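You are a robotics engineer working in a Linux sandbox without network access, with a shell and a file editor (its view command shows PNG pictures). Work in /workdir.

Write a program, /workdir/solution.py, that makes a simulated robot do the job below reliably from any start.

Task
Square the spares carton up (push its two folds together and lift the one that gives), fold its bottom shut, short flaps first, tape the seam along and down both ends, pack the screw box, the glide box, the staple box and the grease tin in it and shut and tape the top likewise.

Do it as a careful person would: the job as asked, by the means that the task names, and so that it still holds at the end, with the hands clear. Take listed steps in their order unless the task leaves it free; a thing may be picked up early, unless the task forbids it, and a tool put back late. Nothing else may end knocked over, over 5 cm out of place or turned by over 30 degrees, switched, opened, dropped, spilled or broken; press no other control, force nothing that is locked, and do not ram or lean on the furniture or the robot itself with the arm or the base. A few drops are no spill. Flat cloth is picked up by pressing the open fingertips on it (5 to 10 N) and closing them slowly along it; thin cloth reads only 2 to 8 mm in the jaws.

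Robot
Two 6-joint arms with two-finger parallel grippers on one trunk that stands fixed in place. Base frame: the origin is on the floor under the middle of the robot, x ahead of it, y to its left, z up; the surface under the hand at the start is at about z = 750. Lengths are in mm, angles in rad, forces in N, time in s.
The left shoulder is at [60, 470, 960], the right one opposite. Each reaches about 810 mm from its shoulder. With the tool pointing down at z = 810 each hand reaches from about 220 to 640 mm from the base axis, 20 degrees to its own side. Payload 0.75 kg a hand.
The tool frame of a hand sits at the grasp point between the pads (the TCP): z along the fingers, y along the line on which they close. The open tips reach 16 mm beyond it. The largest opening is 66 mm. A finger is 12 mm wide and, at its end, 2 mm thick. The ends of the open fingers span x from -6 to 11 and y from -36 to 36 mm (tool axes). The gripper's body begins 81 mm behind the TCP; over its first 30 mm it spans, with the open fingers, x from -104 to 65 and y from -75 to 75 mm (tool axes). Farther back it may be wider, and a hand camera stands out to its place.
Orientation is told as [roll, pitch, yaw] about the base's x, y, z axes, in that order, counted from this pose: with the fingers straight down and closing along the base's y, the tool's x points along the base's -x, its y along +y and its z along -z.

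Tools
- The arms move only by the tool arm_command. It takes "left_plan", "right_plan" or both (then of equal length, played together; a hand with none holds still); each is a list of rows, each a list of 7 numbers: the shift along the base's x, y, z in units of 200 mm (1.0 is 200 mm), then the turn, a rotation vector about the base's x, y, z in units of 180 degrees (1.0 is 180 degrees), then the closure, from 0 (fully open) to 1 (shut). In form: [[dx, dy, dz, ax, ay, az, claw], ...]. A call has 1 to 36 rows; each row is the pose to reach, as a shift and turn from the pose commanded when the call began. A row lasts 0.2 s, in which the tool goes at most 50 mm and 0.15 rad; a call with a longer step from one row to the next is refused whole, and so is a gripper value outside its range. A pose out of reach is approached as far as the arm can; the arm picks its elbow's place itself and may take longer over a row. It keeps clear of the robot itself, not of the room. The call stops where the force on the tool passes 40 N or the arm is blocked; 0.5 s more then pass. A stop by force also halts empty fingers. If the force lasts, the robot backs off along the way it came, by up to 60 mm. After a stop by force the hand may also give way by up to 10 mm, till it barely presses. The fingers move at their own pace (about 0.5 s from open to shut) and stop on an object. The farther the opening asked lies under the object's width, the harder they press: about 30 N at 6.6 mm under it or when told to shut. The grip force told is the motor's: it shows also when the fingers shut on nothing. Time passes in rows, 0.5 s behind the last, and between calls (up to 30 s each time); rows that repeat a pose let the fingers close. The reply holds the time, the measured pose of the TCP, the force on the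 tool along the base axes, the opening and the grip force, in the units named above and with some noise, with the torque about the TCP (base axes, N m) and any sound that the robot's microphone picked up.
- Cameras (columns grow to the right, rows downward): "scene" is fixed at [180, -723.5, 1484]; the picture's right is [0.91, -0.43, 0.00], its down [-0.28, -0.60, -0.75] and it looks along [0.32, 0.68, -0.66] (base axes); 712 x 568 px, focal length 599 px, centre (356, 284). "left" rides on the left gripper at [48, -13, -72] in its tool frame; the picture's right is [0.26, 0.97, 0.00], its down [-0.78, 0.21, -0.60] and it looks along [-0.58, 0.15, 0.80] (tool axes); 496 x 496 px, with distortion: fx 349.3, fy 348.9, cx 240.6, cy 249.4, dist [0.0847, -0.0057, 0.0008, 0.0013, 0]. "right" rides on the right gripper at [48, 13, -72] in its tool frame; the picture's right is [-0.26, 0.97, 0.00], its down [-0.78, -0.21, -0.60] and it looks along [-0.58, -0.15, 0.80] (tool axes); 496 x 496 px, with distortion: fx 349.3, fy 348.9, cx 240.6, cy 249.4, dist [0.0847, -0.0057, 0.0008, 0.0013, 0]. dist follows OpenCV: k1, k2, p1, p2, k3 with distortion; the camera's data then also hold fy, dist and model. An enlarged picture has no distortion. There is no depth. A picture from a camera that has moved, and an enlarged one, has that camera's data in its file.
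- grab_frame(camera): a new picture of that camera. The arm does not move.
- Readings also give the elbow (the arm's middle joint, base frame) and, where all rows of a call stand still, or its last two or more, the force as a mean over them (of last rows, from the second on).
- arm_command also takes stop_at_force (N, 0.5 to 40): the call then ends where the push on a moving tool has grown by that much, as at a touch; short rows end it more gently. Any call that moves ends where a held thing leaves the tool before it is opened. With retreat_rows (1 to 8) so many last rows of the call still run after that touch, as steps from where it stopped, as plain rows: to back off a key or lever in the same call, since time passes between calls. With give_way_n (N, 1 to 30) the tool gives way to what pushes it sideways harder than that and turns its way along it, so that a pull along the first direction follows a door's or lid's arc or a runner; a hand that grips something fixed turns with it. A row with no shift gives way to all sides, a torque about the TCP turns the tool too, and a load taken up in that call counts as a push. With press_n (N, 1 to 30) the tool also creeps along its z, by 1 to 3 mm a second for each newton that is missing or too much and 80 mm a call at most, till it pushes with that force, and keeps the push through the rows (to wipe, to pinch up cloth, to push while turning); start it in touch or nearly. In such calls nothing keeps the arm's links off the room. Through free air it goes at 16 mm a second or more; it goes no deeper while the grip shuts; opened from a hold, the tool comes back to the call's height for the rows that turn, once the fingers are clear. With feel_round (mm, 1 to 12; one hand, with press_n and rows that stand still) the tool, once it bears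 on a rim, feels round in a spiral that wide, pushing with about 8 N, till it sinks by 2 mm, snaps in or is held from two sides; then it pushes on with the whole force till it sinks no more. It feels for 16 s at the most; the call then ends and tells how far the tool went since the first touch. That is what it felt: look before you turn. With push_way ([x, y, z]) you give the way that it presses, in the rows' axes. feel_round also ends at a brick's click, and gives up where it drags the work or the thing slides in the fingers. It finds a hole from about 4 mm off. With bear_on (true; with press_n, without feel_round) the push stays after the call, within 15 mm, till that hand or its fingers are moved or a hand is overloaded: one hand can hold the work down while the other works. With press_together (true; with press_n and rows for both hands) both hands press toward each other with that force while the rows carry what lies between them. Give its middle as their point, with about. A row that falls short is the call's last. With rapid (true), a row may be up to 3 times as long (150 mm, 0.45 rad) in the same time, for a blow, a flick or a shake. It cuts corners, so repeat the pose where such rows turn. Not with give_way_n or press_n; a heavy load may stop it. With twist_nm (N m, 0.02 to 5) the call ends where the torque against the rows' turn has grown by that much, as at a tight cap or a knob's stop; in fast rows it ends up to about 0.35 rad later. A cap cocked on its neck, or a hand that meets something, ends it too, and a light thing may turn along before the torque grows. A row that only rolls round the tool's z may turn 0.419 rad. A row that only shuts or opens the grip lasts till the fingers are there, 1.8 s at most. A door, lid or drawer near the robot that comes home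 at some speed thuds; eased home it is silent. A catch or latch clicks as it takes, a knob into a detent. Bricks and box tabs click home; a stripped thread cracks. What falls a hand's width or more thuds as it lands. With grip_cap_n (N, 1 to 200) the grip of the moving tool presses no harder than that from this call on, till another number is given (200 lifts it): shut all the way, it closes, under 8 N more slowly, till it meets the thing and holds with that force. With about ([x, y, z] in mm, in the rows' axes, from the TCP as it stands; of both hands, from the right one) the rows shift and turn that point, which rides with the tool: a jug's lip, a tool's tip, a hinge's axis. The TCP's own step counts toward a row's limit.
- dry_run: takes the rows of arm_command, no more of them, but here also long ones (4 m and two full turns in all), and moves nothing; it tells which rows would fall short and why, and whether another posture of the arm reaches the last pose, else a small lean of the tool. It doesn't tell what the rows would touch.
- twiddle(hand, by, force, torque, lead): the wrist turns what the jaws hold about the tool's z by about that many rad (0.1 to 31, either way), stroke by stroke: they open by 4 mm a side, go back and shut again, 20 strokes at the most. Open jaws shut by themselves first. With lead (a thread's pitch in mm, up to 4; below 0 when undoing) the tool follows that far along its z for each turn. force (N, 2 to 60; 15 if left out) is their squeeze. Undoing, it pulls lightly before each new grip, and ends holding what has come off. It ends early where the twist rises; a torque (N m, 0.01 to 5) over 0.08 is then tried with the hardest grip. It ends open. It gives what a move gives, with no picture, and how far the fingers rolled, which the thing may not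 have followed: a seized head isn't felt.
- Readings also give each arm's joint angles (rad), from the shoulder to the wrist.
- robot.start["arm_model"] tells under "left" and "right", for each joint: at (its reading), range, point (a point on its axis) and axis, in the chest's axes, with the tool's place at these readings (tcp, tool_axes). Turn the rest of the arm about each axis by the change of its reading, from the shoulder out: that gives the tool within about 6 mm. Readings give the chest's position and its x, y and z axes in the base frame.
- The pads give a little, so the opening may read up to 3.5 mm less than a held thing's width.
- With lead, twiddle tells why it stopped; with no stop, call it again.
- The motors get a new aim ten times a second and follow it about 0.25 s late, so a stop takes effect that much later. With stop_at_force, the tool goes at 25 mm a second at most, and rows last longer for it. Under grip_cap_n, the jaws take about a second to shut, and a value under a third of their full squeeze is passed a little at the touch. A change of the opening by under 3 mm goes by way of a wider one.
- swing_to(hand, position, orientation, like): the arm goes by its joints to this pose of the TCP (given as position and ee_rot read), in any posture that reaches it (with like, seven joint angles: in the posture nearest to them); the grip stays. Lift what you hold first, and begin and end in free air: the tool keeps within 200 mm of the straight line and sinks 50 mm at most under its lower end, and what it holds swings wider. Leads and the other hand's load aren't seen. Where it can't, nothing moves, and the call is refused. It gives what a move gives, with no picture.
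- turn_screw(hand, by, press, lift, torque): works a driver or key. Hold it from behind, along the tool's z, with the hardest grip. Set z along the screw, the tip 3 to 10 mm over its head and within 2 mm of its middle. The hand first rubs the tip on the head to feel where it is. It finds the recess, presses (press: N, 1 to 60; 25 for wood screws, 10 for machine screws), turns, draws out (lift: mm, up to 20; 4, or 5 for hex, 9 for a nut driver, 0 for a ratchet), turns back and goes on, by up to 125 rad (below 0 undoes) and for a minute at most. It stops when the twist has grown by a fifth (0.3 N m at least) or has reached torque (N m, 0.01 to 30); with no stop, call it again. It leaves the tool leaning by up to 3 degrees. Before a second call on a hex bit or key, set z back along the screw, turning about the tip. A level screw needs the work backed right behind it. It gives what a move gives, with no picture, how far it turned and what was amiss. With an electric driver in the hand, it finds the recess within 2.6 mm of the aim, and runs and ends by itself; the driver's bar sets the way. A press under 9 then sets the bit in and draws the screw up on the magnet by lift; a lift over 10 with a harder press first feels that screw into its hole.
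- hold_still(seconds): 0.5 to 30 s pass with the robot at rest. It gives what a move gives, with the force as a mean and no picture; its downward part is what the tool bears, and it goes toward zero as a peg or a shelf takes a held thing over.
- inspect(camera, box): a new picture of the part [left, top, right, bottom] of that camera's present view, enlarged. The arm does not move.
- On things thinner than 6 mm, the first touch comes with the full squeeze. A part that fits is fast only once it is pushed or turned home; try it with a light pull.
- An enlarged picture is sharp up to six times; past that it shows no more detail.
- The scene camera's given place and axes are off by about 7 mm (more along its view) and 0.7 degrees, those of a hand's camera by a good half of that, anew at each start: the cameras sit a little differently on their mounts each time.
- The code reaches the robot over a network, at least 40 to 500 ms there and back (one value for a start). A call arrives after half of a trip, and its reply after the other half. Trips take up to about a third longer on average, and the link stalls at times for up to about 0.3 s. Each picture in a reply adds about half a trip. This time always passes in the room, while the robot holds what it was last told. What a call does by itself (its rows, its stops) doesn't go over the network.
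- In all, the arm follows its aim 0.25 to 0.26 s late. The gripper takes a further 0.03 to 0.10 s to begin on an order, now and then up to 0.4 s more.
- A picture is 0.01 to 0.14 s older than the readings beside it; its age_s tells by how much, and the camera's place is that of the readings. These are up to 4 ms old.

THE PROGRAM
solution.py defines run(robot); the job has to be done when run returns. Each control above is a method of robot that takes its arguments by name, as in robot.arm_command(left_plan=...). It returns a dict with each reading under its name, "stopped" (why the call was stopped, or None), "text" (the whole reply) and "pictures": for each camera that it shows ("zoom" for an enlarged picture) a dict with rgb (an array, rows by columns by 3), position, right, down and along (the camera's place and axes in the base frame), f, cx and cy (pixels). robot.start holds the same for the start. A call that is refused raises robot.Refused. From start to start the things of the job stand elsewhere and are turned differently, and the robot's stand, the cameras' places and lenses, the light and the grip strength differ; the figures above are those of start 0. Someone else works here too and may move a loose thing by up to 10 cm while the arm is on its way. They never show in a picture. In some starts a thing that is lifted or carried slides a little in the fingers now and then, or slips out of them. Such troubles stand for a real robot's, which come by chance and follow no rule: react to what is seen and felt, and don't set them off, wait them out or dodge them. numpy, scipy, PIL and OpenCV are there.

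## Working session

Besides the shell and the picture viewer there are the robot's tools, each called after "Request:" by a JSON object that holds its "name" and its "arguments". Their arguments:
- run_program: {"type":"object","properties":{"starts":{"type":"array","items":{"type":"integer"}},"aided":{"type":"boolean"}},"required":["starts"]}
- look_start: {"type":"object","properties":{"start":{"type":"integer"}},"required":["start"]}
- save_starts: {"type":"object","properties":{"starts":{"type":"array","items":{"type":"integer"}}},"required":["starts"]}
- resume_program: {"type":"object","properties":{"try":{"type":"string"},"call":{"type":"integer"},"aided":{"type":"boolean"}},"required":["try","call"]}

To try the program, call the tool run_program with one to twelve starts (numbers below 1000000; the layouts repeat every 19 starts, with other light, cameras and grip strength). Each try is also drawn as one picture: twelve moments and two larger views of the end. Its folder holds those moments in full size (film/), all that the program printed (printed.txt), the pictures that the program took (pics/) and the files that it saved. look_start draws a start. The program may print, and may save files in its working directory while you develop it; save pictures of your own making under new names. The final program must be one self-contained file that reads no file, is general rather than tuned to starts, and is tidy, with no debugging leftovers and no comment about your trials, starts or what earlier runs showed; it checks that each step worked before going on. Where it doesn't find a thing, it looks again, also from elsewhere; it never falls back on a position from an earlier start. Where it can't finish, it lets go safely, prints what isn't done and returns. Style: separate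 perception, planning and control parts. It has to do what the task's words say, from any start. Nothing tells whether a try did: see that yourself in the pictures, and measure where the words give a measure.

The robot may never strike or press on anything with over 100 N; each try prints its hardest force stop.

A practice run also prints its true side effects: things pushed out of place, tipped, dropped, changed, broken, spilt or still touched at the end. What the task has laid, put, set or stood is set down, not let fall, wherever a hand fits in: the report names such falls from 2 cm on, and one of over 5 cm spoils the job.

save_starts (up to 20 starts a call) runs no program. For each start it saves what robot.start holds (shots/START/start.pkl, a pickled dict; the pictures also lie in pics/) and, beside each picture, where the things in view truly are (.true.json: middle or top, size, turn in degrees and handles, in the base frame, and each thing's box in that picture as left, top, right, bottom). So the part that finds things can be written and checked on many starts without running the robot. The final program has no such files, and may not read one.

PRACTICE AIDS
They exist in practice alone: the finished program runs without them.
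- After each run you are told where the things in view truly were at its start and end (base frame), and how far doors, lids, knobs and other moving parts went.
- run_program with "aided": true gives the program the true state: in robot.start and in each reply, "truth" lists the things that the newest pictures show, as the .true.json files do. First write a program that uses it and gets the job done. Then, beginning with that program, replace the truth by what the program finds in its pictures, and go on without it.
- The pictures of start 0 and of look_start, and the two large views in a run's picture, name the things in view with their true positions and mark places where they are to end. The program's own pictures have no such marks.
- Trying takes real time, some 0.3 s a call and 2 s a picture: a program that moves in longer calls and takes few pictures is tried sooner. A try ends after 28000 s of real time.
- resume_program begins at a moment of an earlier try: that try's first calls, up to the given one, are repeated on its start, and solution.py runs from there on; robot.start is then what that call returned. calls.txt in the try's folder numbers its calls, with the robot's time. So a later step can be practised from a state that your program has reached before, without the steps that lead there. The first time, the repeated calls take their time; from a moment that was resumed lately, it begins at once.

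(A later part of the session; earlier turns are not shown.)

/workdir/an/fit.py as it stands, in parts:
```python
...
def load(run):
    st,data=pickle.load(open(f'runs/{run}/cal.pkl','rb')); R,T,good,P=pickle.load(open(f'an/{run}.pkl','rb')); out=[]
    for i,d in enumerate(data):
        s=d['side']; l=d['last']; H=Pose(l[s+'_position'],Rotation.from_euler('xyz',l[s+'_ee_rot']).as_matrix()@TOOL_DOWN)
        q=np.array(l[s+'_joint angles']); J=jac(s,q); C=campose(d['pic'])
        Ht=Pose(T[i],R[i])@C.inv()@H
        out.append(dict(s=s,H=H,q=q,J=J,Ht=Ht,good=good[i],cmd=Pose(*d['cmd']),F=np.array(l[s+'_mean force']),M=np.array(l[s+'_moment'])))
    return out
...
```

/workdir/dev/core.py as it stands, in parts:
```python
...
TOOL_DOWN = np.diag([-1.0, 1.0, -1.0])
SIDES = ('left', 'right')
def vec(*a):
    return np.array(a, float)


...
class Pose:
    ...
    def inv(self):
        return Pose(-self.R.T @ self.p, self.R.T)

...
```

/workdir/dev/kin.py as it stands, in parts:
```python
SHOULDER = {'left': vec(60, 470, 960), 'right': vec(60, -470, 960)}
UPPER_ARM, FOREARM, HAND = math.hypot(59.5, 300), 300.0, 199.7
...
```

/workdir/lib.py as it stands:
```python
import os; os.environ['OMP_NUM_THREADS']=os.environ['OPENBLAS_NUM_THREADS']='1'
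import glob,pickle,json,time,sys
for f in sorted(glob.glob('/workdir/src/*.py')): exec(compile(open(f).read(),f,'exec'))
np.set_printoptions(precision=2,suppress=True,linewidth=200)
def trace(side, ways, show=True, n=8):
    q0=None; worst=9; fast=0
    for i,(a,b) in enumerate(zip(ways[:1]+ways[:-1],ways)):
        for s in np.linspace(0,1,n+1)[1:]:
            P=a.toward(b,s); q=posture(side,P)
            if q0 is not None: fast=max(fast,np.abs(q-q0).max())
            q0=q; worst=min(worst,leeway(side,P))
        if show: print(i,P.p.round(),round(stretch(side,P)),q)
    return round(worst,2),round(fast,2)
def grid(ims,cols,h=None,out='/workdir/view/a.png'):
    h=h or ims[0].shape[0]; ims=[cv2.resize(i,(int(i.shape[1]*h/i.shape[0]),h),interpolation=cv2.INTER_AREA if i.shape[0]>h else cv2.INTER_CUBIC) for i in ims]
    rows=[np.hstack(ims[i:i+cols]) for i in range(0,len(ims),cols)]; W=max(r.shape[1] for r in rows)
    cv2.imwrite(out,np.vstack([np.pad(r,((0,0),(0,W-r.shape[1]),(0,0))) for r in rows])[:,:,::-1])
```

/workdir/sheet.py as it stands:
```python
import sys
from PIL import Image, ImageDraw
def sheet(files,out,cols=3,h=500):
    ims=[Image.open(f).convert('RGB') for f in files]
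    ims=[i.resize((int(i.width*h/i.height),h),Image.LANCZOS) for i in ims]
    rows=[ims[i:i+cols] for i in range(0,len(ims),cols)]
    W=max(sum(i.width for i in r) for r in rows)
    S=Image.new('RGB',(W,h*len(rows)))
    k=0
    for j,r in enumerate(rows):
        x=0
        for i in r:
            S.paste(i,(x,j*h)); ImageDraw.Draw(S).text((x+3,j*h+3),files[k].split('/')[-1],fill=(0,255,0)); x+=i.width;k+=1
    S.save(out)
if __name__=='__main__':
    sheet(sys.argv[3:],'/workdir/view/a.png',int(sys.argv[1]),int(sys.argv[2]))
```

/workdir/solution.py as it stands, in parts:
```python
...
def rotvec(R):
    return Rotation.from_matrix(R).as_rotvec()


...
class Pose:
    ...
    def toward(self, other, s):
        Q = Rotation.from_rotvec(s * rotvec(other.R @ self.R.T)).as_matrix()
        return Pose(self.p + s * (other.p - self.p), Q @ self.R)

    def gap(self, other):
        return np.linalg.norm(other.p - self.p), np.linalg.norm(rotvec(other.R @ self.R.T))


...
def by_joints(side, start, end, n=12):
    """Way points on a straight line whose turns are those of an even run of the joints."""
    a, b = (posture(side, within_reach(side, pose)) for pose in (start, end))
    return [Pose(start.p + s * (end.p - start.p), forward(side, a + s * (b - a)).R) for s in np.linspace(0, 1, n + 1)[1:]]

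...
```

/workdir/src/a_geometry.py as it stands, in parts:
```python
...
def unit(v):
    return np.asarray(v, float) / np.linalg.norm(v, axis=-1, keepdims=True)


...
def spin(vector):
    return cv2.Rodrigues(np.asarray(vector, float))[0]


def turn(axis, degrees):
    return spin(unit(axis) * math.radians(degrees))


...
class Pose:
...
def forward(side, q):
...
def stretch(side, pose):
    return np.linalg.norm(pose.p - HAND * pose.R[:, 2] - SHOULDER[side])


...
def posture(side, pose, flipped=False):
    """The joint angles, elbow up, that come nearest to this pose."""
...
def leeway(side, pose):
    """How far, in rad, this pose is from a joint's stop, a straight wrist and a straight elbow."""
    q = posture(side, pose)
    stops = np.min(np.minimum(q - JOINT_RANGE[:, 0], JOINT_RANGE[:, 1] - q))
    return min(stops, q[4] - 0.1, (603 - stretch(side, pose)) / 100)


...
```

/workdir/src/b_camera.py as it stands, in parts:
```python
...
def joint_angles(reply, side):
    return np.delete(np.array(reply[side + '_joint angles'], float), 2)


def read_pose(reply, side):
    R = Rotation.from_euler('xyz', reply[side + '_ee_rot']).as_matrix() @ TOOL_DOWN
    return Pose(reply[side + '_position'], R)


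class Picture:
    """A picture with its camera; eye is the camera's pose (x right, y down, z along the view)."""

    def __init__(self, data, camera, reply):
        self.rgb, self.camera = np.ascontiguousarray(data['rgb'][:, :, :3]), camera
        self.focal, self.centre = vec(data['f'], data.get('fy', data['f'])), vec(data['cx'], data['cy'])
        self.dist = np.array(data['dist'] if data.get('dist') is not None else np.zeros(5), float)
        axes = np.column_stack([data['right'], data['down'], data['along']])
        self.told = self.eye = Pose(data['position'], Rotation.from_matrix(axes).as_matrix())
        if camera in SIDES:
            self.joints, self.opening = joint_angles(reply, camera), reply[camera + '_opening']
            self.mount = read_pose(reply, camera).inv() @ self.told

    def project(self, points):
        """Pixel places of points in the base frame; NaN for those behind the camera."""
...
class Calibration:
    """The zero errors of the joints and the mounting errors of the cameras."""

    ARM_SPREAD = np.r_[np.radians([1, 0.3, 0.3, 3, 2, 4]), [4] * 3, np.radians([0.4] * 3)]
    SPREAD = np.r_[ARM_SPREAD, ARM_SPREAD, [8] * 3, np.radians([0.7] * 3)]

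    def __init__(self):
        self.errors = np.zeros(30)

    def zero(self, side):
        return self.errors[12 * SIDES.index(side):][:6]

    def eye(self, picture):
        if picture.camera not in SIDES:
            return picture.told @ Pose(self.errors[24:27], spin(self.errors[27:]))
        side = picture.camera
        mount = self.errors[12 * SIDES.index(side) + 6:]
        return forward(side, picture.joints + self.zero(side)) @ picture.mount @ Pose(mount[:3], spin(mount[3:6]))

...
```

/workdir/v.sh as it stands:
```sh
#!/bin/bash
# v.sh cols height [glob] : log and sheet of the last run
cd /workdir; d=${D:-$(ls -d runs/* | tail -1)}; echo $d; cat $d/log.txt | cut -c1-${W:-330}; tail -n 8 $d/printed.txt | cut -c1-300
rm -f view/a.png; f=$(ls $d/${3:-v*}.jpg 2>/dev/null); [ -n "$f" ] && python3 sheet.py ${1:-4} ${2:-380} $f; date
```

```bash
cd /workdir; sed -i 's/np.radians(\[1, 0.3, 0.3, 3, 2, 4\])/np.radians([1, 0.15, 0.15, 3, 2, 4])/' src/b_camera.py; cat > an/design.py <<'EOF'
exec(open('/workdir/lib.py').read())
rng=np.random.default_rng(3)
PT=np.vstack([pickle.load(open(f'an/{r}.pkl','rb'))[3] for r in ('049_start16','049_start5')]); PT=PT[rng.choice(len(PT),500,False)]
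st,data=pickle.load(open('runs/049_start16/cal.pkl','rb'))
base={s:next(Picture(d['pic'],s,d['last']) for d in data if d['side']==s) for s in SIDES}
import copy
cand=[]
while len(cand)<70:
    p=vec(rng.uniform(230,480),rng.uniform(170,520),rng.uniform(1020,1200))
    R=turn(vec(*rng.normal(size=2),0),rng.uniform(0,70))@turn(Z,rng.uniform(-180,180))@TOOL_DOWN; P=Pose(p,R)
    if leeway('left',P)<.25 or stretch('left',P)<280: continue
    q=np.round(posture('left',P)*20)/20; P=forward('left',q); E=P@base['left'].mount; d=E.R[:,2]
    if d[2]>-.45 or min((P@c)[1] for c in ((0,75,-90),(0,-75,-90),(-108,0,-120),(65,0,-80)))<110 or min((P@c)[2] for c in ((0,75,-90),(0,-75,-90),(-108,0,-120),(65,0,-80)))<1000: continue
    hit=E.p+d*(760-E.p[2])/d[2]
    if not(430<hit[0]<720 and -150<hit[1]<330): continue
    cand.append(q)
C=Calibration(); V=[]
for q in cand:
    for s in SIDES:
        p=copy.copy(base[s]); p.joints=q; C.errors=np.zeros(30); p.eye=C.eye(p); uv=p.project(PT)
        vis=(uv>5).all(1)&(uv<490).all(1)&~((uv[:,1]>250)&((uv[:,0]<170)|(uv[:,0]>300)))
        J=[]
        for e in np.eye(30):
            C.errors=e*1e-3*C.SPREAD; p2=copy.copy(p); p2.eye=C.eye(p); J.append((p2.project(PT)-uv)/1e-3)
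        JP=np.stack([(p.project(PT+e*.01)-uv)/.01 for e in np.eye(3)],-1)
        w=vis*np.minimum(1,350/np.linalg.norm(PT-p.eye.p,axis=1))**1.5
        V.append((np.nan_to_num(np.stack(J,-1))*w[:,None,None],np.nan_to_num(JP)*w[:,None,None]))
T=[]
for d in data:
    s=d['side']; q=joint_angles(d['last'],s); J=[]
    for e in np.eye(30):
        C.errors=e*1e-3*C.SPREAD; J.append((forward(s,q+C.zero(s)).p-forward(s,q).p)/1e-3)
    T.append(np.array(J).T)
T=np.vstack(T); G=T.T@T/len(data)
U=[(np.einsum('nij,nik->jk',a,a),np.einsum('nij,nik->njk',b,a),np.einsum('nij,nik->njk',b,b)) for a,b in V]
def cost(sel):
    ids=[2*i+k for i in sel for k in (0,1)]; A,B,D=(sum(U[i][k] for i in ids) for k in range(3))
    H=A-np.einsum('nji,njk->ik',B,np.linalg.solve(D+1e-6*np.eye(3),B))
    return math.sqrt(np.trace(G@np.linalg.inv(H/1.5**2+np.eye(30))))
for n in (6,8):
    sel=list(range(n)); print('start',cost(sel))
    for r in range(2):
        for k in range(n):
            sel[k]=min((c for c in range(len(cand)) if c not in sel or c==sel[k]),key=lambda c:cost(sel[:k]+[c]+sel[k+1:]))
    import itertools
    q0=vec(.9,.25,1.3,0,1.6,.9)
    sel=min(itertools.permutations(sel),key=lambda o:sum(np.abs(a-b).max() for a,b in zip([q0]+[cand[i] for i in o],[cand[i] for i in o]+[q0])))
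    print(n,cost(sel))
    for i in sel:
        P=forward('left',cand[i]); E=P@base['left'].mount; d=E.R[:,2]; print(cand[i].tolist(),P.p.round(),(E.p+d*(760-E.p[2])/d[2]).round())
EOF
time python3 an/design.py
```

```text
start 0.9494082967095359
6 0.6155118138536082
[-0.65, -0.25, 2.2, 1.15, 1.2, 2.25] [ 403.  517. 1057.] [451. 114. 760.]
[-0.25, 0.25, 1.5, 0.65, 1.75, -0.6] [ 442.  445. 1035.] [640. 191. 760.]
[0.65, -0.85, 2.25, -0.45, 1.3, -1.15] [ 263.  421. 1092.] [494. 168. 760.]
[0.75, 0.15, 1.2, -0.5, 1.45, -2.05] [ 460.  227. 1149.] [479. 140. 760.]
[0.75, -0.1, 2.05, -0.65, 0.4, -1.65] [ 426.  194. 1028.] [478. -17. 760.]
[0.8, -0.05, 2.1, -1.35, 0.55, -0.55] [ 447.  217. 1025.] [664. -76. 760.]
start 0.8035904810854698
8 0.4896425527336536
[-0.65, -0.25, 2.2, 1.15, 1.2, 2.25] [ 403.  517. 1057.] [451. 114. 760.]
[0.2, 0.45, 1.15, 1.2, 1.65, 1.15] [ 480.  196. 1124.] [438. -31. 760.]
[-0.45, 0.2, 1.45, 1.1, 1.75, 0.7] [ 473.  475. 1132.] [629. 287. 760.]
[0.25, -0.2, 2.1, 1.1, 1.1, 0.25] [ 352.  232. 1063.] [580.  47. 760.]
[0.75, 0.15, 1.2, -0.5, 1.45, -2.05] [ 460.  227. 1149.] [479. 140. 760.]
[1.0, -0.5, 2.35, -1.35, 0.55, -1.65] [ 337.  227. 1100.] [520.  85. 760.]
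[0.8, -0.05, 2.1, -1.35, 0.55, -0.55] [ 447.  217. 1025.] [664. -76. 760.]
[0.65, 0.4, 0.85, -0.05, 1.9, 0.35] [ 428.  202. 1108.] [701. 211. 760.]
real	0m20.937s
user	0m18.546s
sys	0m2.288s
```

```bash
cd /workdir; cat > src/e_arms.py <<'EOF'
# ======================================================================================
# Control: arms and cameras
# ======================================================================================

class Arms:
    """Moves the hands in true coordinates: keeps the commands, undoes the zero errors and makes rows."""

    def __init__(self, robot):
        self.robot, self.last = robot, robot.start
        self.calibration = Calibration()
        self.sent = {s: read_pose(self.last, s) for s in SIDES}
        self.lead = {s: np.zeros(6) for s in SIDES}
        self.claw = {s: 0.0 for s in SIDES}
        self.heard = ''

    def pose(self, side):
        return forward(side, joint_angles(self.last, side) + self.calibration.zero(side))

    def command(self, side):
        return forward(side, posture(side, self.sent[side]) + self.calibration.zero(side))

    def opening(self, side):
        return self.last[side + '_opening']

    def force(self, side):
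        return np.array(self.last.get(side + '_mean force', self.last[side + '_ft_force']))

    def look(self, camera, box=None):
        if box is None:
            reply = self.robot.grab_frame(camera=camera)
        else:
            reply = self.robot.inspect(camera=camera, box=[int(b) for b in box])
        self.last = reply
        picture = Picture(reply['pictures'][camera if box is None else 'zoom'], camera, reply)
        picture.eye = self.calibration.eye(picture)
        return picture

    def _as_read(self, side, pose):
        return forward(side, posture(side, pose) - self.calibration.zero(side))

    def swing(self, side, pose):
        """Goes by the joints, and so gives the command a known value."""
        goal = self._as_read(side, pose)
        angles = Rotation.from_matrix(goal.R @ TOOL_DOWN).as_euler('xyz')
        self.last = self.robot.swing_to(hand=side, position=goal.p.tolist(), orientation=angles.tolist(),
                                        like=np.insert(posture(side, goal), 2, 0).tolist())
        self.sent[side] = read_pose(self.last, side) if self.last['stopped'] else goal

    def move(self, left=None, right=None, step=40.0, twist=0.13, claw=None, hold=0, **options):
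        """Both hands pass their way points together. Returns False where the call was stopped."""
        ways = {s: [w] if isinstance(w, Pose) else list(w) for s, w in zip(SIDES, (left, right)) if w is not None}
        self.lead.update({s: np.zeros(6) for s in ways})
        ways = {s: [self._as_read(s, pose) for pose in way] for s, way in ways.items()}
        self.claw.update(claw or {})
        for side in claw or {}:
            ways.setdefault(side, [self.sent[side]])
        count = max(len(way) for way in ways.values())
        ways = {s: [self.sent[s]] + way + way[-1:] * (count - len(way)) for s, way in ways.items()}
        rows = {s: [] for s in ways}
        for i in range(count):
            gaps = [way[i].gap(way[i + 1]) for way in ways.values()]
            n = max(1, math.ceil(max(max(d / step, a / twist) for d, a in gaps)))
            for side, way in ways.items():
                rows[side] += [way[i].toward(way[i + 1], (k + 1) / n) for k in range(n)]
        rows = {s: r + r[-1:] * hold for s, r in rows.items()}
        while next(iter(rows.values())):
            n = min(next((k for k, pose in enumerate(r[:36]) if self.sent[s].gap(pose)[1] > 2.9), 36) for s, r in rows.items())
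            self.last = self.robot.arm_command(**{s + '_plan': [self._row(s, pose) for pose in r[:n]] for s, r in rows.items()}, **options)
            self.heard += ' '.join(line for line in self.last['text'].split('\n') if line.startswith('heard'))
            halted = bool(self.last['stopped']) or any('out of reach' in key for key in self.last)
            for side, r in rows.items():
                self.sent[side] = read_pose(self.last, side) if halted else r[:n][-1]
            if halted:
                return False
            rows = {s: r[n:] for s, r in rows.items()}
        return True

    def _row(self, side, pose):
        base = self.sent[side]
        return [*((pose.p - base.p) / 200).tolist(), *(rotvec(pose.R @ base.R.T) / math.pi).tolist(), float(self.claw[side])]

    def go(self, side, way, **options):
        return self.move(**{side: way}, **options)

    def grip(self, side, closure, **options):
        return self.move(claw={side: closure}, **options)

    def reach(self, left=None, right=None, **options):
        """Goes through free air with an even run of the wrists."""
        return self.move(**{s: by_joints(s, self.command(s), goal) for s, goal in zip(SIDES, (left, right)) if goal}, **options)

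    def track(self, left=None, right=None, gain=0.9, most=45.0, again=0, tol=2.0, free=None, **options):
        """Passes the way points under load: each one is led by what the readings have lagged so far."""
        ways = {s: [w] if isinstance(w, Pose) else list(w) for s, w in zip(SIDES, (left, right)) if w is not None}
        count = len(next(iter(ways.values())))
        lead = {s: self.lead[s] for s in ways}
        for i in range(count + again):
            aims = {s: w[min(i, count - 1)] for s, w in ways.items()}
            if not self.move(**{s: Pose(q.p + lead[s][:3], spin(lead[s][3:]) @ q.R) for s, q in aims.items()}, **options):
                return False
            worst = 0
            for s, q in aims.items():
                now = self.pose(s)
                miss = q.p - now.p
                if free is not None:
                    miss -= free * (miss @ free)
                new = lead[s] + gain * np.r_[miss, 0.7 * rotvec(q.R @ now.R.T)]
                new[:3] *= min(1, most / np.linalg.norm(new[:3]))
                new[3:] *= min(1, 0.15 / np.linalg.norm(new[3:]))
                self.lead[s], lead[s], worst = new, new, max(worst, np.linalg.norm(miss))
            if i >= count - 1 and worst < tol:
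                break
        return True


SURVEY = [(0.8, -0.05, 2.1, -1.35, 0.55, -0.55), (1.0, -0.5, 2.35, -1.35, 0.55, -1.65), (0.75, 0.15, 1.2, -0.5, 1.45, -2.05),
          (0.65, 0.4, 0.85, -0.05, 1.9, 0.35), (0.25, -0.2, 2.1, 1.1, 1.1, 0.25), (0.2, 0.45, 1.15, 1.2, 1.65, 1.15),
          (-0.65, -0.25, 2.2, 1.15, 1.2, 2.25), (-0.45, 0.2, 1.45, 1.1, 1.75, 0.7)]


def survey(arms):
    pictures = []
    for side in SIDES:
        arms.swing(side, forward(side, SURVEY[0]))
    for joints in SURVEY:
        arms.reach(*(forward(side, joints) for side in SIDES), hold=1)
        pictures += [arms.look(side) for side in SIDES]
    pictures.append(arms.look('scene'))
    return pictures, arms.calibration.fit(pictures)


EOF
cat > dev/dbg.py <<'EOF'
import pickle
LOG = open('log.txt', 'w')
def log(*a):
    print(*a, file=LOG, flush=True)
def r1(v):
    return np.round(np.asarray(v, float), 1).tolist()
def r0(v):
    return ','.join('%d' % round(x) for x in v)
def note(A, tag, sides=SIDES):
    r = A.last
    s = '%s t=%.0f' % (tag, r['t'])
    for h in sides:
        m, c = A.pose(h), A.command(h)
        s += ' | %s p=%s e=%s a=%.1f F=%s o=%.1f' % (h[0], r0(m.p), r0(m.p - c.p), np.degrees(m.gap(c)[1]), r0(A.force(h)), A.opening(h))
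    log(s)
TRUTH = {}
def snap(A, tag='', cam='scene', box=None):
    pic = A.look(cam, box); r = A.last
    snap.n = getattr(snap, 'n', 0) + 1
    cv2.imwrite('v%02d_%s.jpg' % (snap.n, tag), pic.rgb[:, :, ::-1], [1, 92])
    now = {t['name'].replace('spares carton ', ''): t for t in r.get('truth', [])}
    s = ' '.join('%s=%.0f' % (''.join(w[0] for w in n.split()), t['now']) for n, t in sorted(now.items()) if 'now' in t and (abs(t['now']) > 4 and 'flap' in n or n == 'left wall'))
    for n in ('spares carton', 'red tape gun'):
        if n in now: s += ' | %s %s y%d t%s' % (n[-3:], r0(now[n]['centre']), now[n]['yaw'], now[n]['tilt'])
    log('  snap', snap.n, tag, s)
    return pic
def around(A, p, r):
    c = around.cam; u, v = c.project(p); k = c.focal[0] * r / np.linalg.norm(p - c.eye.p)
    return [max(0, u - k), max(0, v - k * .8), min(712, u + k), min(568, v + k * .8)]
def begin(robot, errors=None):
    A = Ear.A = Arms(Ear(robot))
    Ear.take(robot.start)
    if errors is not None:
        A.calibration.errors = np.array(errors)
    A.claw = {s: 0.0 if A.opening(s) > 60 else 1.0 for s in SIDES}
    around.cam = A.look('scene')
    return A
class Ear:
    def __init__(self, robot): self.r = robot; self.start = robot.start; self.Refused = robot.Refused
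    @staticmethod
    def take(r): TRUTH.update({t['name'].replace('spares carton ', ''): t for t in r.get('truth', [])})
    def __getattr__(self, name):
        f = getattr(self.r, name)
        def call(**k):
            out = f(**k); Ear.take(out)
            rec = {a: b for a, b in out.items() if a != 'text'}
            if 'pictures' in rec: rec['pictures'] = {n: {**p, 'rgb': cv2.imencode('.png', p['rgb'])[1]} for n, p in rec['pictures'].items()}
            with open('rec.pkl', 'ab') as fh:
                pickle.dump((name, k, rec, {s: (c.p, c.R) for s, c in Ear.A.sent.items()}, Ear.A.calibration.errors), fh)
            for l in out['text'].split('\n'):
                if l.startswith('heard'): log('      ~', '%.1f' % out['t'], l)
            if out.get('stopped'): log('      ! stopped', str(out['stopped'])[:90])
            if any('out of reach' in key for key in out): log('      ! out of reach')
            return out
        return call
EOF
cat > b.sh <<'EOF'
#!/bin/bash
cd /workdir; cat src/*.py dev/dbg.py "$@" > solution.py; python3 -m py_compile solution.py
EOF
cat >> lib.py <<'EOF'
def records(run):
    out=[]; fh=open(glob.glob(f'/workdir/runs/{run}*/rec.pkl')[0],'rb')
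    while True:
        try: out.append(pickle.load(fh))
        except EOFError: return out
def pictures(run):
    out=[]; R=records(run); C=Calibration(); C.errors=R[-1][4]
    for name,k,r,sent,err in R:
        for n,p in r.get('pictures',{}).items():
            P=Picture({**p,'rgb':cv2.imdecode(p['rgb'],1)},k['camera'],r); P.eye=C.eye(P); P.reply=r; P.cal=C
            P.truth={t['name'].replace('spares carton ', ''): t for t in r.get('truth', [])}; out.append(P)
    return out
EOF
cat > dev/c2.py <<'EOF'
def run(robot):
    import time
    A = begin(robot); t = time.time()
    pics, doubt = survey(A); log(doubt, time.time() - t, np.round(A.calibration.errors, 5).tolist())
    for i, p in enumerate(pics): cv2.imwrite('v%02d.jpg' % i, p.rgb[:, :, ::-1])
    rng = np.random.default_rng(0)
    for k in range(5):
        while True:
            P = Pose((rng.uniform(280, 450), rng.uniform(150, 400), rng.uniform(950, 1050)), turn(vec(*rng.normal(size=2), 0), rng.uniform(0, 50)) @ turn(Z, rng.uniform(-90, 90)) @ TOOL_DOWN)
            if leeway('left', P) > .3: break
        q = posture('left', P)
        A.reach(*(forward(s, q) for s in SIDES))
        for j in range(8):
            d = rng.normal(size=6) * rng.choice([.01, .025, .06])
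            A.move(*(forward(s, q + d) for s in SIDES), step=rng.choice([10, 40]), hold=rng.choice([0, 0, 3]))
EOF
./b.sh dev/c2.py
```

```text
(no output)
```

Request:
{"name": "run_program", "arguments": {"starts": [7], "aided": true}}

```text
start 7: the program crashed; ended at 9 s after 5 calls; force stops 0; side effects: none; picture: runs/050_start7/film.png
truly, at the start (base frame, mm): spares carton middle [389.0, -217.0, 752.0], turned -97.0 degrees; screw box middle [350.0, 132.0, 771.0], turned 9.0 degrees; spares carton inside top [348.0, -211.0, 828.0], turned -97.0 degrees; glide box middle [426.0, 248.0, 781.0], turned 9.0 degrees; staple box middle [441.0, 147.0, 768.0], turned 9.0 degrees; grease tin middle [335.0, 235.0, 774.0], turned 9.0 degrees; spares carton left bottom flap middle [312.0, -171.0, 758.0], turned to 0.0 degrees (shut 90.0, open 0.0); spares carton left wall middle [394.0, -182.0, 758.0], turned to 2.0 degrees (shut 90.0, open 0.0); spares carton front bottom flap middle [304.0, -206.0, 752.0], turned to 0.0 degrees (shut 90.0, open 0.0); picking tray middle [388.0, 190.0, 757.0], turned 9.0 degrees; spares carton left top flap middle [476.0, -193.0, 758.0], turned to 0.0 degrees (shut 90.0, open 0.0); spares carton front top flap middle [475.0, -228.0, 752.0], turned to 0.0 degrees (shut 90.0, open 0.0); spares carton back bottom flap middle [285.0, -354.0, 761.0], turned to 0.0 degrees (shut 90.0, open 0.0); screw middle [586.0, -76.0, 821.0], turned -90.0 degrees; spares carton back wall middle [370.0, -365.0, 761.0], turned to 178.0 degrees (shut 90.0, open 0.0); spares carton right bottom flap middle [284.0, -390.0, 754.0], turned to -0.0 degrees (shut 90.0, open 0.0)
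truly, at the end (base frame, mm): spares carton middle [389.0, -217.0, 752.0], turned -97.0 degrees; screw box middle [350.0, 132.0, 771.0], turned 9.0 degrees; spares carton inside top [348.0, -211.0, 828.0], turned -97.0 degrees; glide box middle [426.0, 248.0, 781.0], turned 9.0 degrees; staple box middle [441.0, 147.0, 768.0], turned 9.0 degrees; grease tin middle [335.0, 235.0, 774.0], turned 9.0 degrees; spares carton left top flap middle [476.0, -193.0, 758.0], turned to 0.0 degrees (shut 90.0, open 0.0); spares carton left wall middle [394.0, -182.0, 758.0], turned to 2.0 degrees (shut 90.0, open 0.0); spares carton front top flap middle [475.0, -228.0, 752.0], turned to 0.0 degrees (shut 90.0, open 0.0); screw middle [586.0, -76.0, 821.0], turned -90.0 degrees; picking tray middle [388.0, 190.0, 757.0], turned 9.0 degrees; spares carton left bottom flap middle [312.0, -171.0, 758.0], turned to 0.0 degrees (shut 90.0, open 0.0); spares carton front bottom flap middle [304.0, -206.0, 752.0], turned to 0.0 degrees (shut 90.0, open 0.0); carton leaflet middle [720.0, -310.0, 963.0], turned -90.0 degrees; spares carton back top flap middle [456.0, -377.0, 761.0], turned to 0.0 degrees (shut 90.0, open 0.0); spares carton back wall middle [370.0, -365.0, 761.0], turned to 178.0 degrees (shut 90.0, open 0.0)
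truly, parts that move: spares carton left bottom flap turns from 90 (shut) to 0 (open) degrees: 0 at the start, 0 to 0 on the way, 0 at the end; spares carton left wall turns from 90 (shut) to 0 (open) degrees: 2 at the start, 2 to 2 on the way, 2 at the end; spares carton front bottom flap turns from 90 (shut) to 0 (open) degrees: 0 at the start, 0 to 0 on the way, 0 at the end; spares carton left top flap turns from 90 (shut) to 0 (open) degrees: 0 at the start, 0 to 0 on the way, 0 at the end; spares carton front top flap turns from 90 (shut) to 0 (open) degrees: 0 at the start, 0 to 0 on the way, 0 at the end; spares carton back bottom flap turns from 90 (shut) to 0 (open) degrees: 0 at the start, 0 to 0 on the way, 0 at the end; spares carton back wall turns from 90 (shut) to 0 (open) degrees: 178 at the start, 178 to 178 on the way, 178 at the end; spares carton right bottom flap turns from 90 (shut) to 0 (open) degrees: -0 at the start, -0 to -0 on the way, -0 at the end
Traceback (most recent call last):
  File "solution.py", line 479, in run
    pics, doubt = survey(A); log(doubt, time.time() - t, np.round(A.calibration.errors, 5).tolist())
                  ~~~~~~^^^
  File "solution.py", line 416, in survey
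    pictures += [arms.look(side) for side in SIDES]
                 ~~~~~~~~~^^^^^^
  File "solution.py", line 323, in look
    picture = Picture(reply['pictures'][camera if box is None else 'zoom'], camera, reply)
  File "solution.py", line 185, in __init__
    self.joints, self.opening = joint_angles(reply, camera), reply[camera + '_opening']
                                ~~~~~~~~~~~~^^^^^^^^^^^^^^^
  File "solution.py", line 167, in joint_angles
    return np.delete(np.array(reply[side + '_joint angles'], float), 2)
                              ~~~~~^^^^^^^^^^^^^^^^^^^^^^^^
KeyError: 'left_joint angles'
```

```bash
cd /workdir; W=600 ./v.sh 6 260; cat > an/fric.py <<'EOF'
exec(open('/workdir/lib.py').read())
R=records(sys.argv[1])
for s in SIDES:
    rows=[]; prev=None
    for a,b in zip(R,R[1:]):
        if a[0]=='arm_command' and prev is not None:
            c=posture(s,Pose(*b[3][s])); q=joint_angles(a[2],s); rows.append((c-q,c-prev,len(a[1][s+'_plan']),q))
        prev=joint_angles(a[2],s)
    E,D=np.degrees([r[0] for r in rows]),np.degrees([r[1] for r in rows])
    for j in range(6):
        o=np.argsort(D[:,j]); print(s,j,' '.join('%.1f:%.2f'%(D[i,j],E[i,j]) for i in o[::2]))
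EOF
python3 an/fric.py 050
```

```text
runs/050_start7
    picture = Picture(reply['pictures'][camera if box is None else 'zoom'], camera, reply)
  File "solution.py", line 185, in __init__
    self.joints, self.opening = joint_angles(reply, camera), reply[camera + '_opening']
                                ~~~~~~~~~~~~^^^^^^^^^^^^^^^
  File "solution.py", line 167, in joint_angles
    return np.delete(np.array(reply[side + '_joint angles'], float), 2)
                              ~~~~~^^^^^^^^^^^^^^^^^^^^^^^^
KeyError: 'left_joint angles'
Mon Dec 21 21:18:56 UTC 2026Traceback (most recent call last):
  File "/workdir/an/fric.py", line 8, in <module>
    prev=joint_angles(a[2],s)
  File "/workdir/src/b_camera.py", line 6, in joint_angles
    return np.delete(np.array(reply[side + '_joint angles'], float), 2)
                              ~~~~~^^^^^^^^^^^^^^^^^^^^^^^^
KeyError: 'left_joint angles'
```

View /workdir/view/a.png

```text
The path /workdir/view/a.png does not exist. Please provide a valid path.
```

```bash
cd /workdir; python3 - <<'EOF'
import re
s=open('src/b_camera.py').read()
s=s.replace("""    def __init__(self, data, camera, reply):""","""    def __init__(self, data, camera):""")
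s=s.replace("""        if camera in SIDES:
            self.joints, self.opening = joint_angles(reply, camera), reply[camera + '_opening']
            self.mount = read_pose(reply, camera).inv() @ self.told
""","")
s=s.replace("""    def __init__(self):
        self.errors = np.zeros(30)
""","""    def __init__(self, start):
        self.errors = np.zeros(30)
        self.mount = {s: read_pose(start, s).inv() @ Picture(start['pictures'][s], s).told for s in SIDES}
""")
s=s.replace("""        mount = self.errors[12 * SIDES.index(side) + 6:]
        return forward(side, picture.joints + self.zero(side)) @ picture.mount @ Pose(mount[:3], spin(mount[3:6]))""",
"""        joints = posture(side, picture.told @ self.mount[side].inv())
        seat = self.errors[12 * SIDES.index(side) + 6:]
        return forward(side, joints + self.zero(side)) @ self.mount[side] @ Pose(seat[:3], spin(seat[3:6]))""")
open('src/b_camera.py','w').write(s)
s=open('src/e_arms.py').read()
s=s.replace("Calibration()","Calibration(robot.start)").replace("        self.last = reply\n","").replace("'zoom'], camera, reply)","'zoom'], camera)")
open('src/e_arms.py','w').write(s)
s=open('dev/dbg.py').read()
s=s.replace("pic = A.look(cam, box); r = A.last","pic = A.look(cam, box); r = Ear.last")
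s=s.replace("out = f(**k); Ear.take(out)","out = Ear.last = f(**k); Ear.take(out)")
s=s.replace("""def begin(robot, errors=None):
    A = Ear.A = Arms(Ear(robot))
    Ear.take(robot.start)
    if errors is not None:
        A.calibration.errors = np.array(errors)
""","""def begin(robot, errors=None):
    E = Ear(robot); E.start = dict(robot.start)
    if 'left_position' not in E.start: E.start.update(robot.hold_still(seconds=.5))
    if 'left' not in E.start.get('pictures', {}) or 'right' not in E.start['pictures']:
        E.start['pictures'] = {s: robot.grab_frame(camera=s)['pictures'][s] for s in SIDES}
    A = Ear.A = Arms(E)
    Ear.take(robot.start)
    if errors is not None:
        A.calibration.errors = np.array(errors)
    pickle.dump(E.start, open('start.pkl', 'wb'))
""")
open('dev/dbg.py','w').write(s)
s=open('lib.py').read()
s=s.replace("C=Calibration(); C.errors","C=Calibration(pickle.load(open(glob.glob(f'/workdir/runs/{run}*/start.pkl')[0],'rb'))); C.errors").replace("k['camera'],r); P.eye","k['camera']); P.hand=None; P.eye")
open('lib.py','w').write(s)
s=open('an/fric.py').read()
s=s.replace("        prev=joint","        if s+'_position' in a[2]: prev=joint")
open('an/fric.py','w').write(s)
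EOF
./b.sh dev/c2.py
```

```text
(no output)
```

Request:
{"name": "run_program", "arguments": {"starts": [7], "aided": true}}

```text
start 7: the program ran to its end; ended at 149 s after 73 calls; force stops 0; side effects: none; picture: runs/051_start7/film.png
truly, at the start (base frame, mm): spares carton middle [389.0, -217.0, 752.0], turned -97.0 degrees; screw box middle [350.0, 132.0, 771.0], turned 9.0 degrees; spares carton inside top [348.0, -211.0, 828.0], turned -97.0 degrees; glide box middle [426.0, 248.0, 781.0], turned 9.0 degrees; staple box middle [441.0, 147.0, 768.0], turned 9.0 degrees; grease tin middle [335.0, 235.0, 774.0], turned 9.0 degrees; spares carton left bottom flap middle [312.0, -171.0, 758.0], turned to 0.0 degrees (shut 90.0, open 0.0); spares carton left wall middle [394.0, -182.0, 758.0], turned to 2.0 degrees (shut 90.0, open 0.0); spares carton front bottom flap middle [304.0, -206.0, 752.0], turned to 0.0 degrees (shut 90.0, open 0.0); picking tray middle [388.0, 190.0, 757.0], turned 9.0 degrees; spares carton left top flap middle [476.0, -193.0, 758.0], turned to 0.0 degrees (shut 90.0, open 0.0); spares carton front top flap middle [475.0, -228.0, 752.0], turned to 0.0 degrees (shut 90.0, open 0.0); spares carton back bottom flap middle [285.0, -354.0, 761.0], turned to 0.0 degrees (shut 90.0, open 0.0); screw middle [586.0, -76.0, 821.0], turned -90.0 degrees; spares carton back wall middle [370.0, -365.0, 761.0], turned to 178.0 degrees (shut 90.0, open 0.0); spares carton right bottom flap middle [284.0, -390.0, 754.0], turned to -0.0 degrees (shut 90.0, open 0.0)
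truly, at the end (base frame, mm): spares carton middle [389.0, -217.0, 752.0], turned -97.0 degrees; screw box middle [350.0, 132.0, 771.0], turned 9.0 degrees; spares carton inside top [348.0, -211.0, 828.0], turned -97.0 degrees; glide box middle [426.0, 248.0, 781.0], turned 9.0 degrees; staple box middle [441.0, 147.0, 768.0], turned 9.0 degrees; grease tin middle [335.0, 235.0, 774.0], turned 9.0 degrees; spares carton front top flap middle [475.0, -228.0, 752.0], turned to 0.0 degrees (shut 90.0, open 0.0); spares carton left top flap middle [476.0, -193.0, 758.0], turned to 0.0 degrees (shut 90.0, open 0.0); spares carton back top flap middle [456.0, -377.0, 761.0], turned to 0.0 degrees (shut 90.0, open 0.0); spares carton left wall middle [394.0, -182.0, 758.0], turned to 2.0 degrees (shut 90.0, open 0.0); spares carton back wall middle [370.0, -365.0, 761.0], turned to 178.0 degrees (shut 90.0, open 0.0); picking tray middle [388.0, 190.0, 757.0], turned 9.0 degrees; carton leaflet middle [720.0, -310.0, 963.0], turned -90.0 degrees; spares carton right top flap middle [447.0, -411.0, 754.0], turned to -0.0 degrees (shut 90.0, open 0.0); spares carton right wall middle [366.0, -401.0, 754.0], turned to 2.0 degrees (shut 90.0, open 0.0); spares carton front bottom flap middle [304.0, -206.0, 752.0], turned to 0.0 degrees (shut 90.0, open 0.0)
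truly, parts that move: spares carton left bottom flap turns from 90 (shut) to 0 (open) degrees: 0 at the start, 0 to 0 on the way, 0 at the end; spares carton left wall turns from 90 (shut) to 0 (open) degrees: 2 at the start, 2 to 2 on the way, 2 at the end; spares carton front bottom flap turns from 90 (shut) to 0 (open) degrees: 0 at the start, 0 to 0 on the way, 0 at the end; spares carton left top flap turns from 90 (shut) to 0 (open) degrees: 0 at the start, 0 to 0 on the way, 0 at the end; spares carton front top flap turns from 90 (shut) to 0 (open) degrees: 0 at the start, 0 to 0 on the way, 0 at the end; spares carton back bottom flap turns from 90 (shut) to 0 (open) degrees: 0 at the start, 0 to 0 on the way, 0 at the end; spares carton back wall turns from 90 (shut) to 0 (open) degrees: 178 at the start, 178 to 178 on the way, 178 at the end; spares carton right bottom flap turns from 90 (shut) to 0 (open) degrees: -0 at the start, -0 to -0 on the way, -0 at the end
```

```bash
cd /workdir; W=600 ./v.sh 6 260; python3 an/fric.py 051
```

```text
runs/051_start7
0.6987784903320732 58.00032830238342 [0.03092, 0.00251, 0.00311, -0.08369, 0.00309, -0.0074, -1.55441, -2.34533, -4.67909, -0.00929, -0.00088, -0.00027, 0.02326, -0.00295, 0.01485, -0.06963, -0.00886, 0.01471, 3.15062, -0.44202, 3.60796, 0.00167, -0.0078, -0.00621, 4.72153, 10.66406, 0.29413, -0.00193, -0.00644, -0.00298]
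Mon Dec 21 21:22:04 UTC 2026
left 0 -48.8:-0.06 -23.1:-0.06 -14.0:-0.23 -6.0:-0.23 -4.4:-0.24 -3.9:0.07 -3.1:-0.16 -2.1:-0.04 -1.3:-0.08 -0.9:-0.37 -0.7:-0.23 -0.6:-0.45 -0.5:-0.23 -0.4:0.05 -0.1:-0.06 0.1:0.08 0.4:0.11 1.0:0.22 1.1:-0.07 1.4:0.16 1.8:0.11 2.8:-0.05 3.8:0.01 4.8:-0.10 11.4:0.29 15.9:-0.25
left 1 -40.2:-0.80 -26.9:-0.86 -10.9:-0.92 -6.8:-1.43 -5.4:-0.96 -3.8:-1.66 -3.2:-1.43 -2.9:-1.34 -2.4:-1.74 -2.1:-1.07 -2.0:-1.98 -1.7:-1.51 -1.2:-1.08 -0.9:-0.78 -0.5:-0.63 -0.3:-0.32 -0.1:-0.01 0.2:-0.21 0.6:-0.28 0.7:-0.08 1.0:-0.22 1.6:-0.16 3.0:-0.09 9.9:0.07 25.0:-0.23 36.0:-0.11
left 2 -65.8:-1.55 -54.4:-1.09 -21.6:-0.52 -7.2:-1.28 -5.6:-1.32 -3.2:-0.86 -2.8:-1.04 -2.3:-0.81 -2.1:-0.94 -1.8:-1.08 -1.5:-1.31 -1.2:-0.79 -0.5:-0.60 -0.3:-0.26 -0.1:-0.38 0.1:0.06 0.6:0.05 1.4:-0.10 1.6:0.02 2.4:0.03 2.7:-0.18 4.1:0.08 5.1:-1.02 14.0:0.06 29.5:-0.04 59.1:-0.06
left 3 -114.2:-0.73 -10.8:0.24 -4.0:0.73 -2.8:-0.07 -2.6:-0.12 -2.4:-0.28 -2.0:-0.49 -1.6:-0.53 -1.3:0.38 -0.9:-0.24 -0.6:-0.16 -0.4:-0.27 -0.3:-0.34 -0.3:-0.20 0.2:0.19 0.5:0.28 0.6:0.05 1.5:0.32 1.8:-0.11 1.9:0.22 2.5:0.24 4.3:0.08 5.9:-0.05 8.3:0.02 26.0:0.11 64.6:0.55
left 4 -64.0:-0.88 -46.0:-0.40 -19.5:0.06 -4.7:-0.38 -3.1:-0.27 -2.5:0.46 -2.0:-0.18 -1.7:-0.34 -1.2:-0.10 -0.7:-0.43 -0.4:-0.06 -0.1:0.29 0.0:0.05 0.2:-0.33 0.5:-0.09 0.7:0.21 0.9:-0.11 1.1:0.33 1.6:0.13 2.0:0.33 3.2:0.18 4.2:0.14 4.9:0.45 8.2:0.32 31.1:0.06 50.6:0.65
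left 5 -88.6:-0.29 -37.7:-0.44 -10.7:-0.33 -7.4:-0.27 -3.6:-0.13 -3.3:-0.19 -2.9:0.03 -2.5:-0.38 -2.0:-1.05 -1.9:0.23 -1.5:-0.17 -0.9:0.14 -0.6:-0.07 -0.4:0.11 0.1:0.13 0.3:0.29 1.1:0.16 1.6:-0.20 1.8:0.16 2.1:0.47 2.3:0.55 2.7:-0.06 3.7:-0.34 4.6:0.23 51.7:0.11 69.3:0.05
right 0 -48.6:-0.06 -23.0:-0.06 -14.3:0.00 -5.9:0.03 -4.5:-0.09 -4.0:0.06 -2.9:-0.24 -1.9:-0.17 -1.1:-0.33 -0.8:-0.21 -0.6:-0.02 -0.6:-0.07 -0.2:-0.08 -0.1:-0.09 -0.1:-0.00 0.1:0.12 0.5:0.02 0.9:-0.05 1.5:0.23 1.6:0.30 1.9:0.14 3.0:0.28 3.8:-0.07 4.9:0.11 11.3:-0.00 15.9:0.07
right 1 -40.3:-0.80 -27.0:-0.63 -10.7:-0.90 -6.9:-1.44 -5.6:-0.93 -3.8:-1.33 -3.3:-1.29 -3.0:-1.02 -2.5:-1.36 -2.2:-1.31 -2.0:-1.41 -1.9:-1.66 -1.4:-1.26 -0.8:-0.83 -0.7:-0.69 -0.6:-0.60 -0.3:-0.31 0.3:-0.30 0.9:0.06 0.9:0.23 1.1:-0.02 1.6:-0.10 2.9:-0.06 9.9:-0.02 25.0:-0.34 36.2:-0.23
right 2 -66.1:-1.03 -54.5:-0.80 -21.1:-0.69 -6.8:-0.92 -5.5:-0.79 -3.7:-1.07 -2.7:-1.03 -2.2:-0.93 -2.0:-0.82 -1.7:-0.77 -1.5:-0.72 -1.3:-0.89 -0.9:-0.99 -0.4:-0.48 -0.2:-0.22 0.3:-0.43 0.6:0.41 1.5:-0.03 1.9:0.11 2.2:-0.24 2.9:-0.24 4.5:-0.02 6.6:-0.26 14.0:-0.23 30.0:-0.31 59.4:-0.34
right 3 -115.0:-1.13 -10.7:-0.45 -4.1:-0.31 -2.9:0.11 -2.7:-0.07 -2.6:-0.17 -2.1:-0.33 -1.6:-0.14 -1.5:-0.46 -0.9:-0.30 -0.6:-0.16 -0.5:0.31 -0.3:0.09 0.1:0.23 0.3:-0.07 0.3:0.16 0.6:-0.01 1.2:0.31 1.7:0.12 1.9:0.51 2.6:0.18 3.9:-0.33 4.6:-0.11 8.2:0.30 25.7:0.23 64.7:0.32
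right 4 -64.0:-0.71 -45.8:-0.17 -19.8:0.11 -4.4:0.30 -3.4:0.24 -2.9:-0.06 -2.0:0.05 -1.5:-0.59 -1.3:-0.16 -0.6:-0.31 -0.5:0.04 -0.3:-0.17 -0.1:-0.00 0.4:0.13 0.4:0.07 0.6:-0.20 1.2:0.19 1.3:0.10 1.9:0.65 2.0:0.33 3.2:0.30 4.4:0.46 4.7:-0.19 7.7:0.60 31.2:-0.06 51.0:0.31
right 5 -88.4:-0.40 -38.0:0.01 -10.5:-0.28 -7.4:-0.11 -4.1:-0.31 -3.3:-0.18 -2.9:-0.22 -2.5:-0.25 -2.1:0.17 -1.5:-0.09 -1.2:0.09 -0.8:-0.80 -0.6:-0.34 -0.1:0.06 0.0:0.04 0.2:0.25 1.4:0.36 1.8:0.20 1.9:0.00 2.0:-0.42 2.2:0.49 2.7:-0.12 3.3:-0.80 4.8:0.34 51.6:-0.00 67.9:0.79
```

View /workdir/view/a.png

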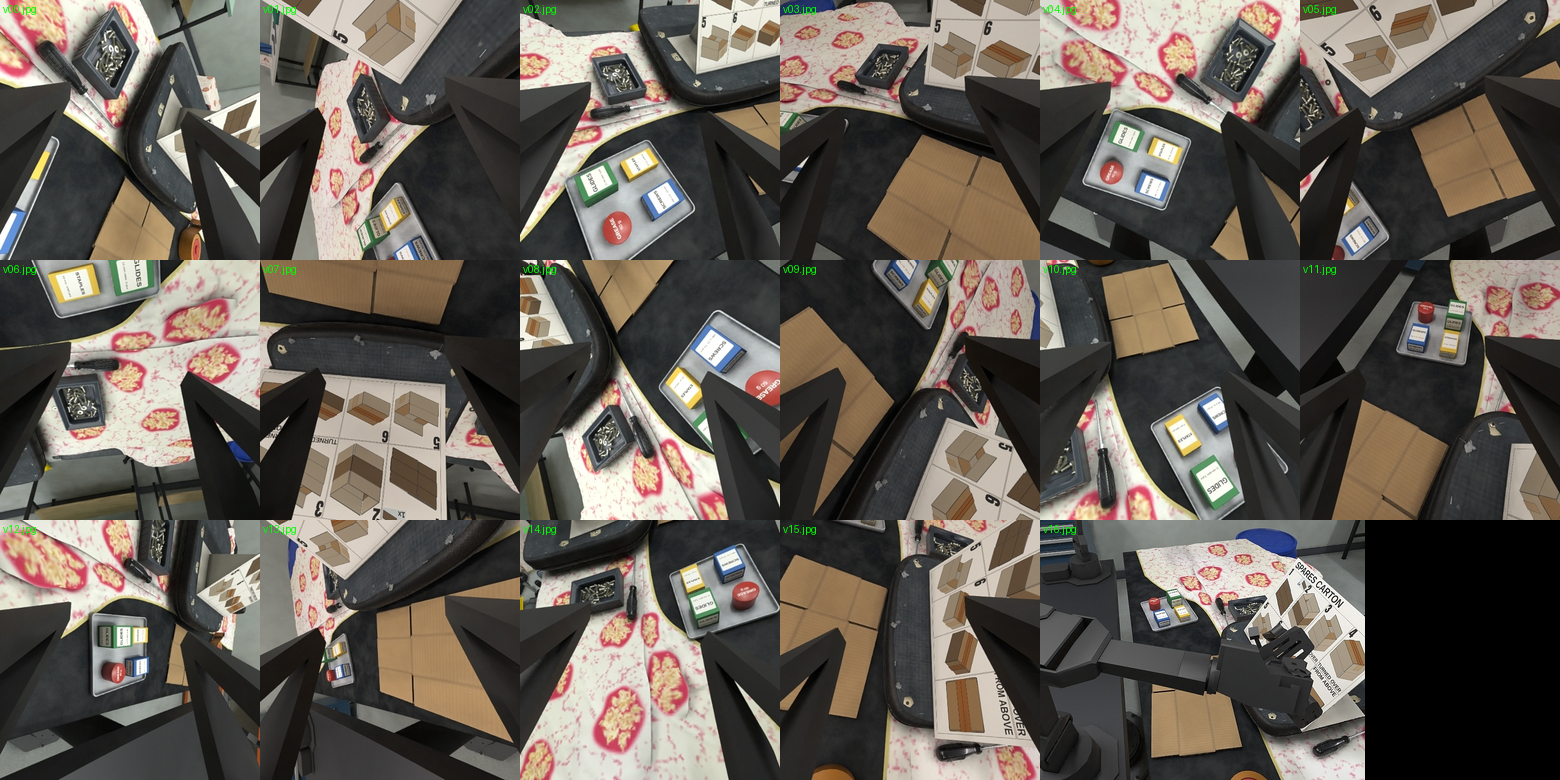

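```bash
cd /workdir; cat > an/fric2.py <<'EOF'
exec(open('/workdir/lib.py').read())
R=records(sys.argv[1]); rows=[]
for s in SIDES:
    prev=None
    for a,b in zip(R,R[1:]):
        if a[0]=='arm_command' and prev is not None:
            c=posture(s,Pose(*b[3][s])); q=joint_angles(a[2],s); P=forward(s,q); pl=np.array(a[1][s+'_plan'])
            w=P.p-HAND*P.R[:,2]-SHOULDER[s]; d=unit(w*[1,1,0]); com=(P.p-110*P.R[:,2]-SHOULDER[s])@d; el=59.5*math.cos(q[1])+300*math.sin(q[1])
            rows.append(np.r_[np.degrees(c-q),np.degrees(c-prev),com,com-el,el,sum(np.abs(pl-pl[-1]).max(1)<1e-9)-1,np.abs(a[2][s+'_ft_force']).max()])
        if s+'_position' in a[2]: prev=joint_angles(a[2],s)
M=np.array(rows)
for j,k in ((1,12),(2,13)):
    for name,sel in (('up',M[:,6+j]<-2.2),('down',M[:,6+j]>.8)):
        A=np.c_[np.ones(sel.sum()),M[sel,k]/100-3,M[sel,15]>0]; x=np.linalg.lstsq(A,M[sel,j],rcond=None)[0]
        print(j,name,sel.sum(),x,np.std(M[sel,j]).round(2),np.std(M[sel,j]-A@x).round(2),M[sel,k].min(),M[sel,k].max())
        if name=='up': print('   ',' '.join('%d/%d:%.1f'%(m[k],m[6+j],m[j]) for m in sorted(M[sel],key=lambda m:m[k])))
for j in (0,3,4,5): print(j,M[M[:,6+j]>1,j].mean(),M[M[:,6+j]<-1,j].mean(),M[M[:,6+j]>1,j].std())
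EOF
python3 an/fric2.py 051
```

```text
1 up 37 [-0.98 -0.51 -0.08] 0.41 0.28 269.03452735724136 483.02272828613377
    269/-27:-0.6 270/-26:-0.9 280/-40:-0.8 281/-40:-0.8 296/-10:-0.9 299/-10:-0.9 301/-3:-1.4 301/-3:-1.3 304/-3:-1.2 306/-3:-1.3 311/-5:-1.0 311/-3:-1.3 311/-34:-1.0 312/-34:-1.3 312/-5:-0.9 312/-2:-1.0 353/-6:-1.4 354/-7:-1.2 356/-2:-1.3 357/-6:-0.4 358/-6:-0.3 358/-2:-1.7 359/-3:-1.4 360/-2:-1.3 361/-7:-1.2 364/-2:-1.3 364/-6:-1.4 365/-2:-1.6 366/-2:-1.6 366/-2:-1.4 371/-26:-1.5 372/-26:-1.5 477/-3:-1.9 478/-4:-2.1 479/-3:-1.7 482/-2:-1.8 483/-3:-2.2
1 down 28 [ 0.03 -0.09 -0.09] 0.21 0.2 309.5739883520303 481.65697358056525
2 up 30 [-1.09 -0.38  0.11] 0.32 0.31 247.95223214520377 350.425201217155
    247/-3:-0.9 248/-3:-1.1 258/-3:-0.9 258/-3:-1.0 264/-2:-0.9 266/-55:-0.7 266/-55:-1.3 268/-2:-1.0 272/-5:-0.8 273/-5:-1.3 274/-7:-0.3 274/-6:-0.9 274/-8:-1.2 274/-4:-0.0 274/-4:-1.5 274/-5:-1.1 278/-7:-1.3 278/-43:-1.0 278/-43:-0.5 279/-6:-0.9 281/-2:-0.8 283/-2:-1.0 283/-21:-0.5 284/-21:-0.7 284/-2:-1.0 290/-54:-1.1 291/-54:-0.8 320/-65:-1.5 320/-66:-1.0 350/-2:-1.1
2 down 38 [-0.03  0.16 -0.09] 0.26 0.25 240.69308576952272 357.5406947908041
0 0.08459919937030037 -0.10599160756489626 0.1502764031251616
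3 0.16069979498973427 -0.21060518070474313 0.218242131098329
4 0.2518283397280045 -0.22503073026457962 0.2122619435458741
5 0.18190389222396552 -0.135023753432319 0.30976940004573394
```

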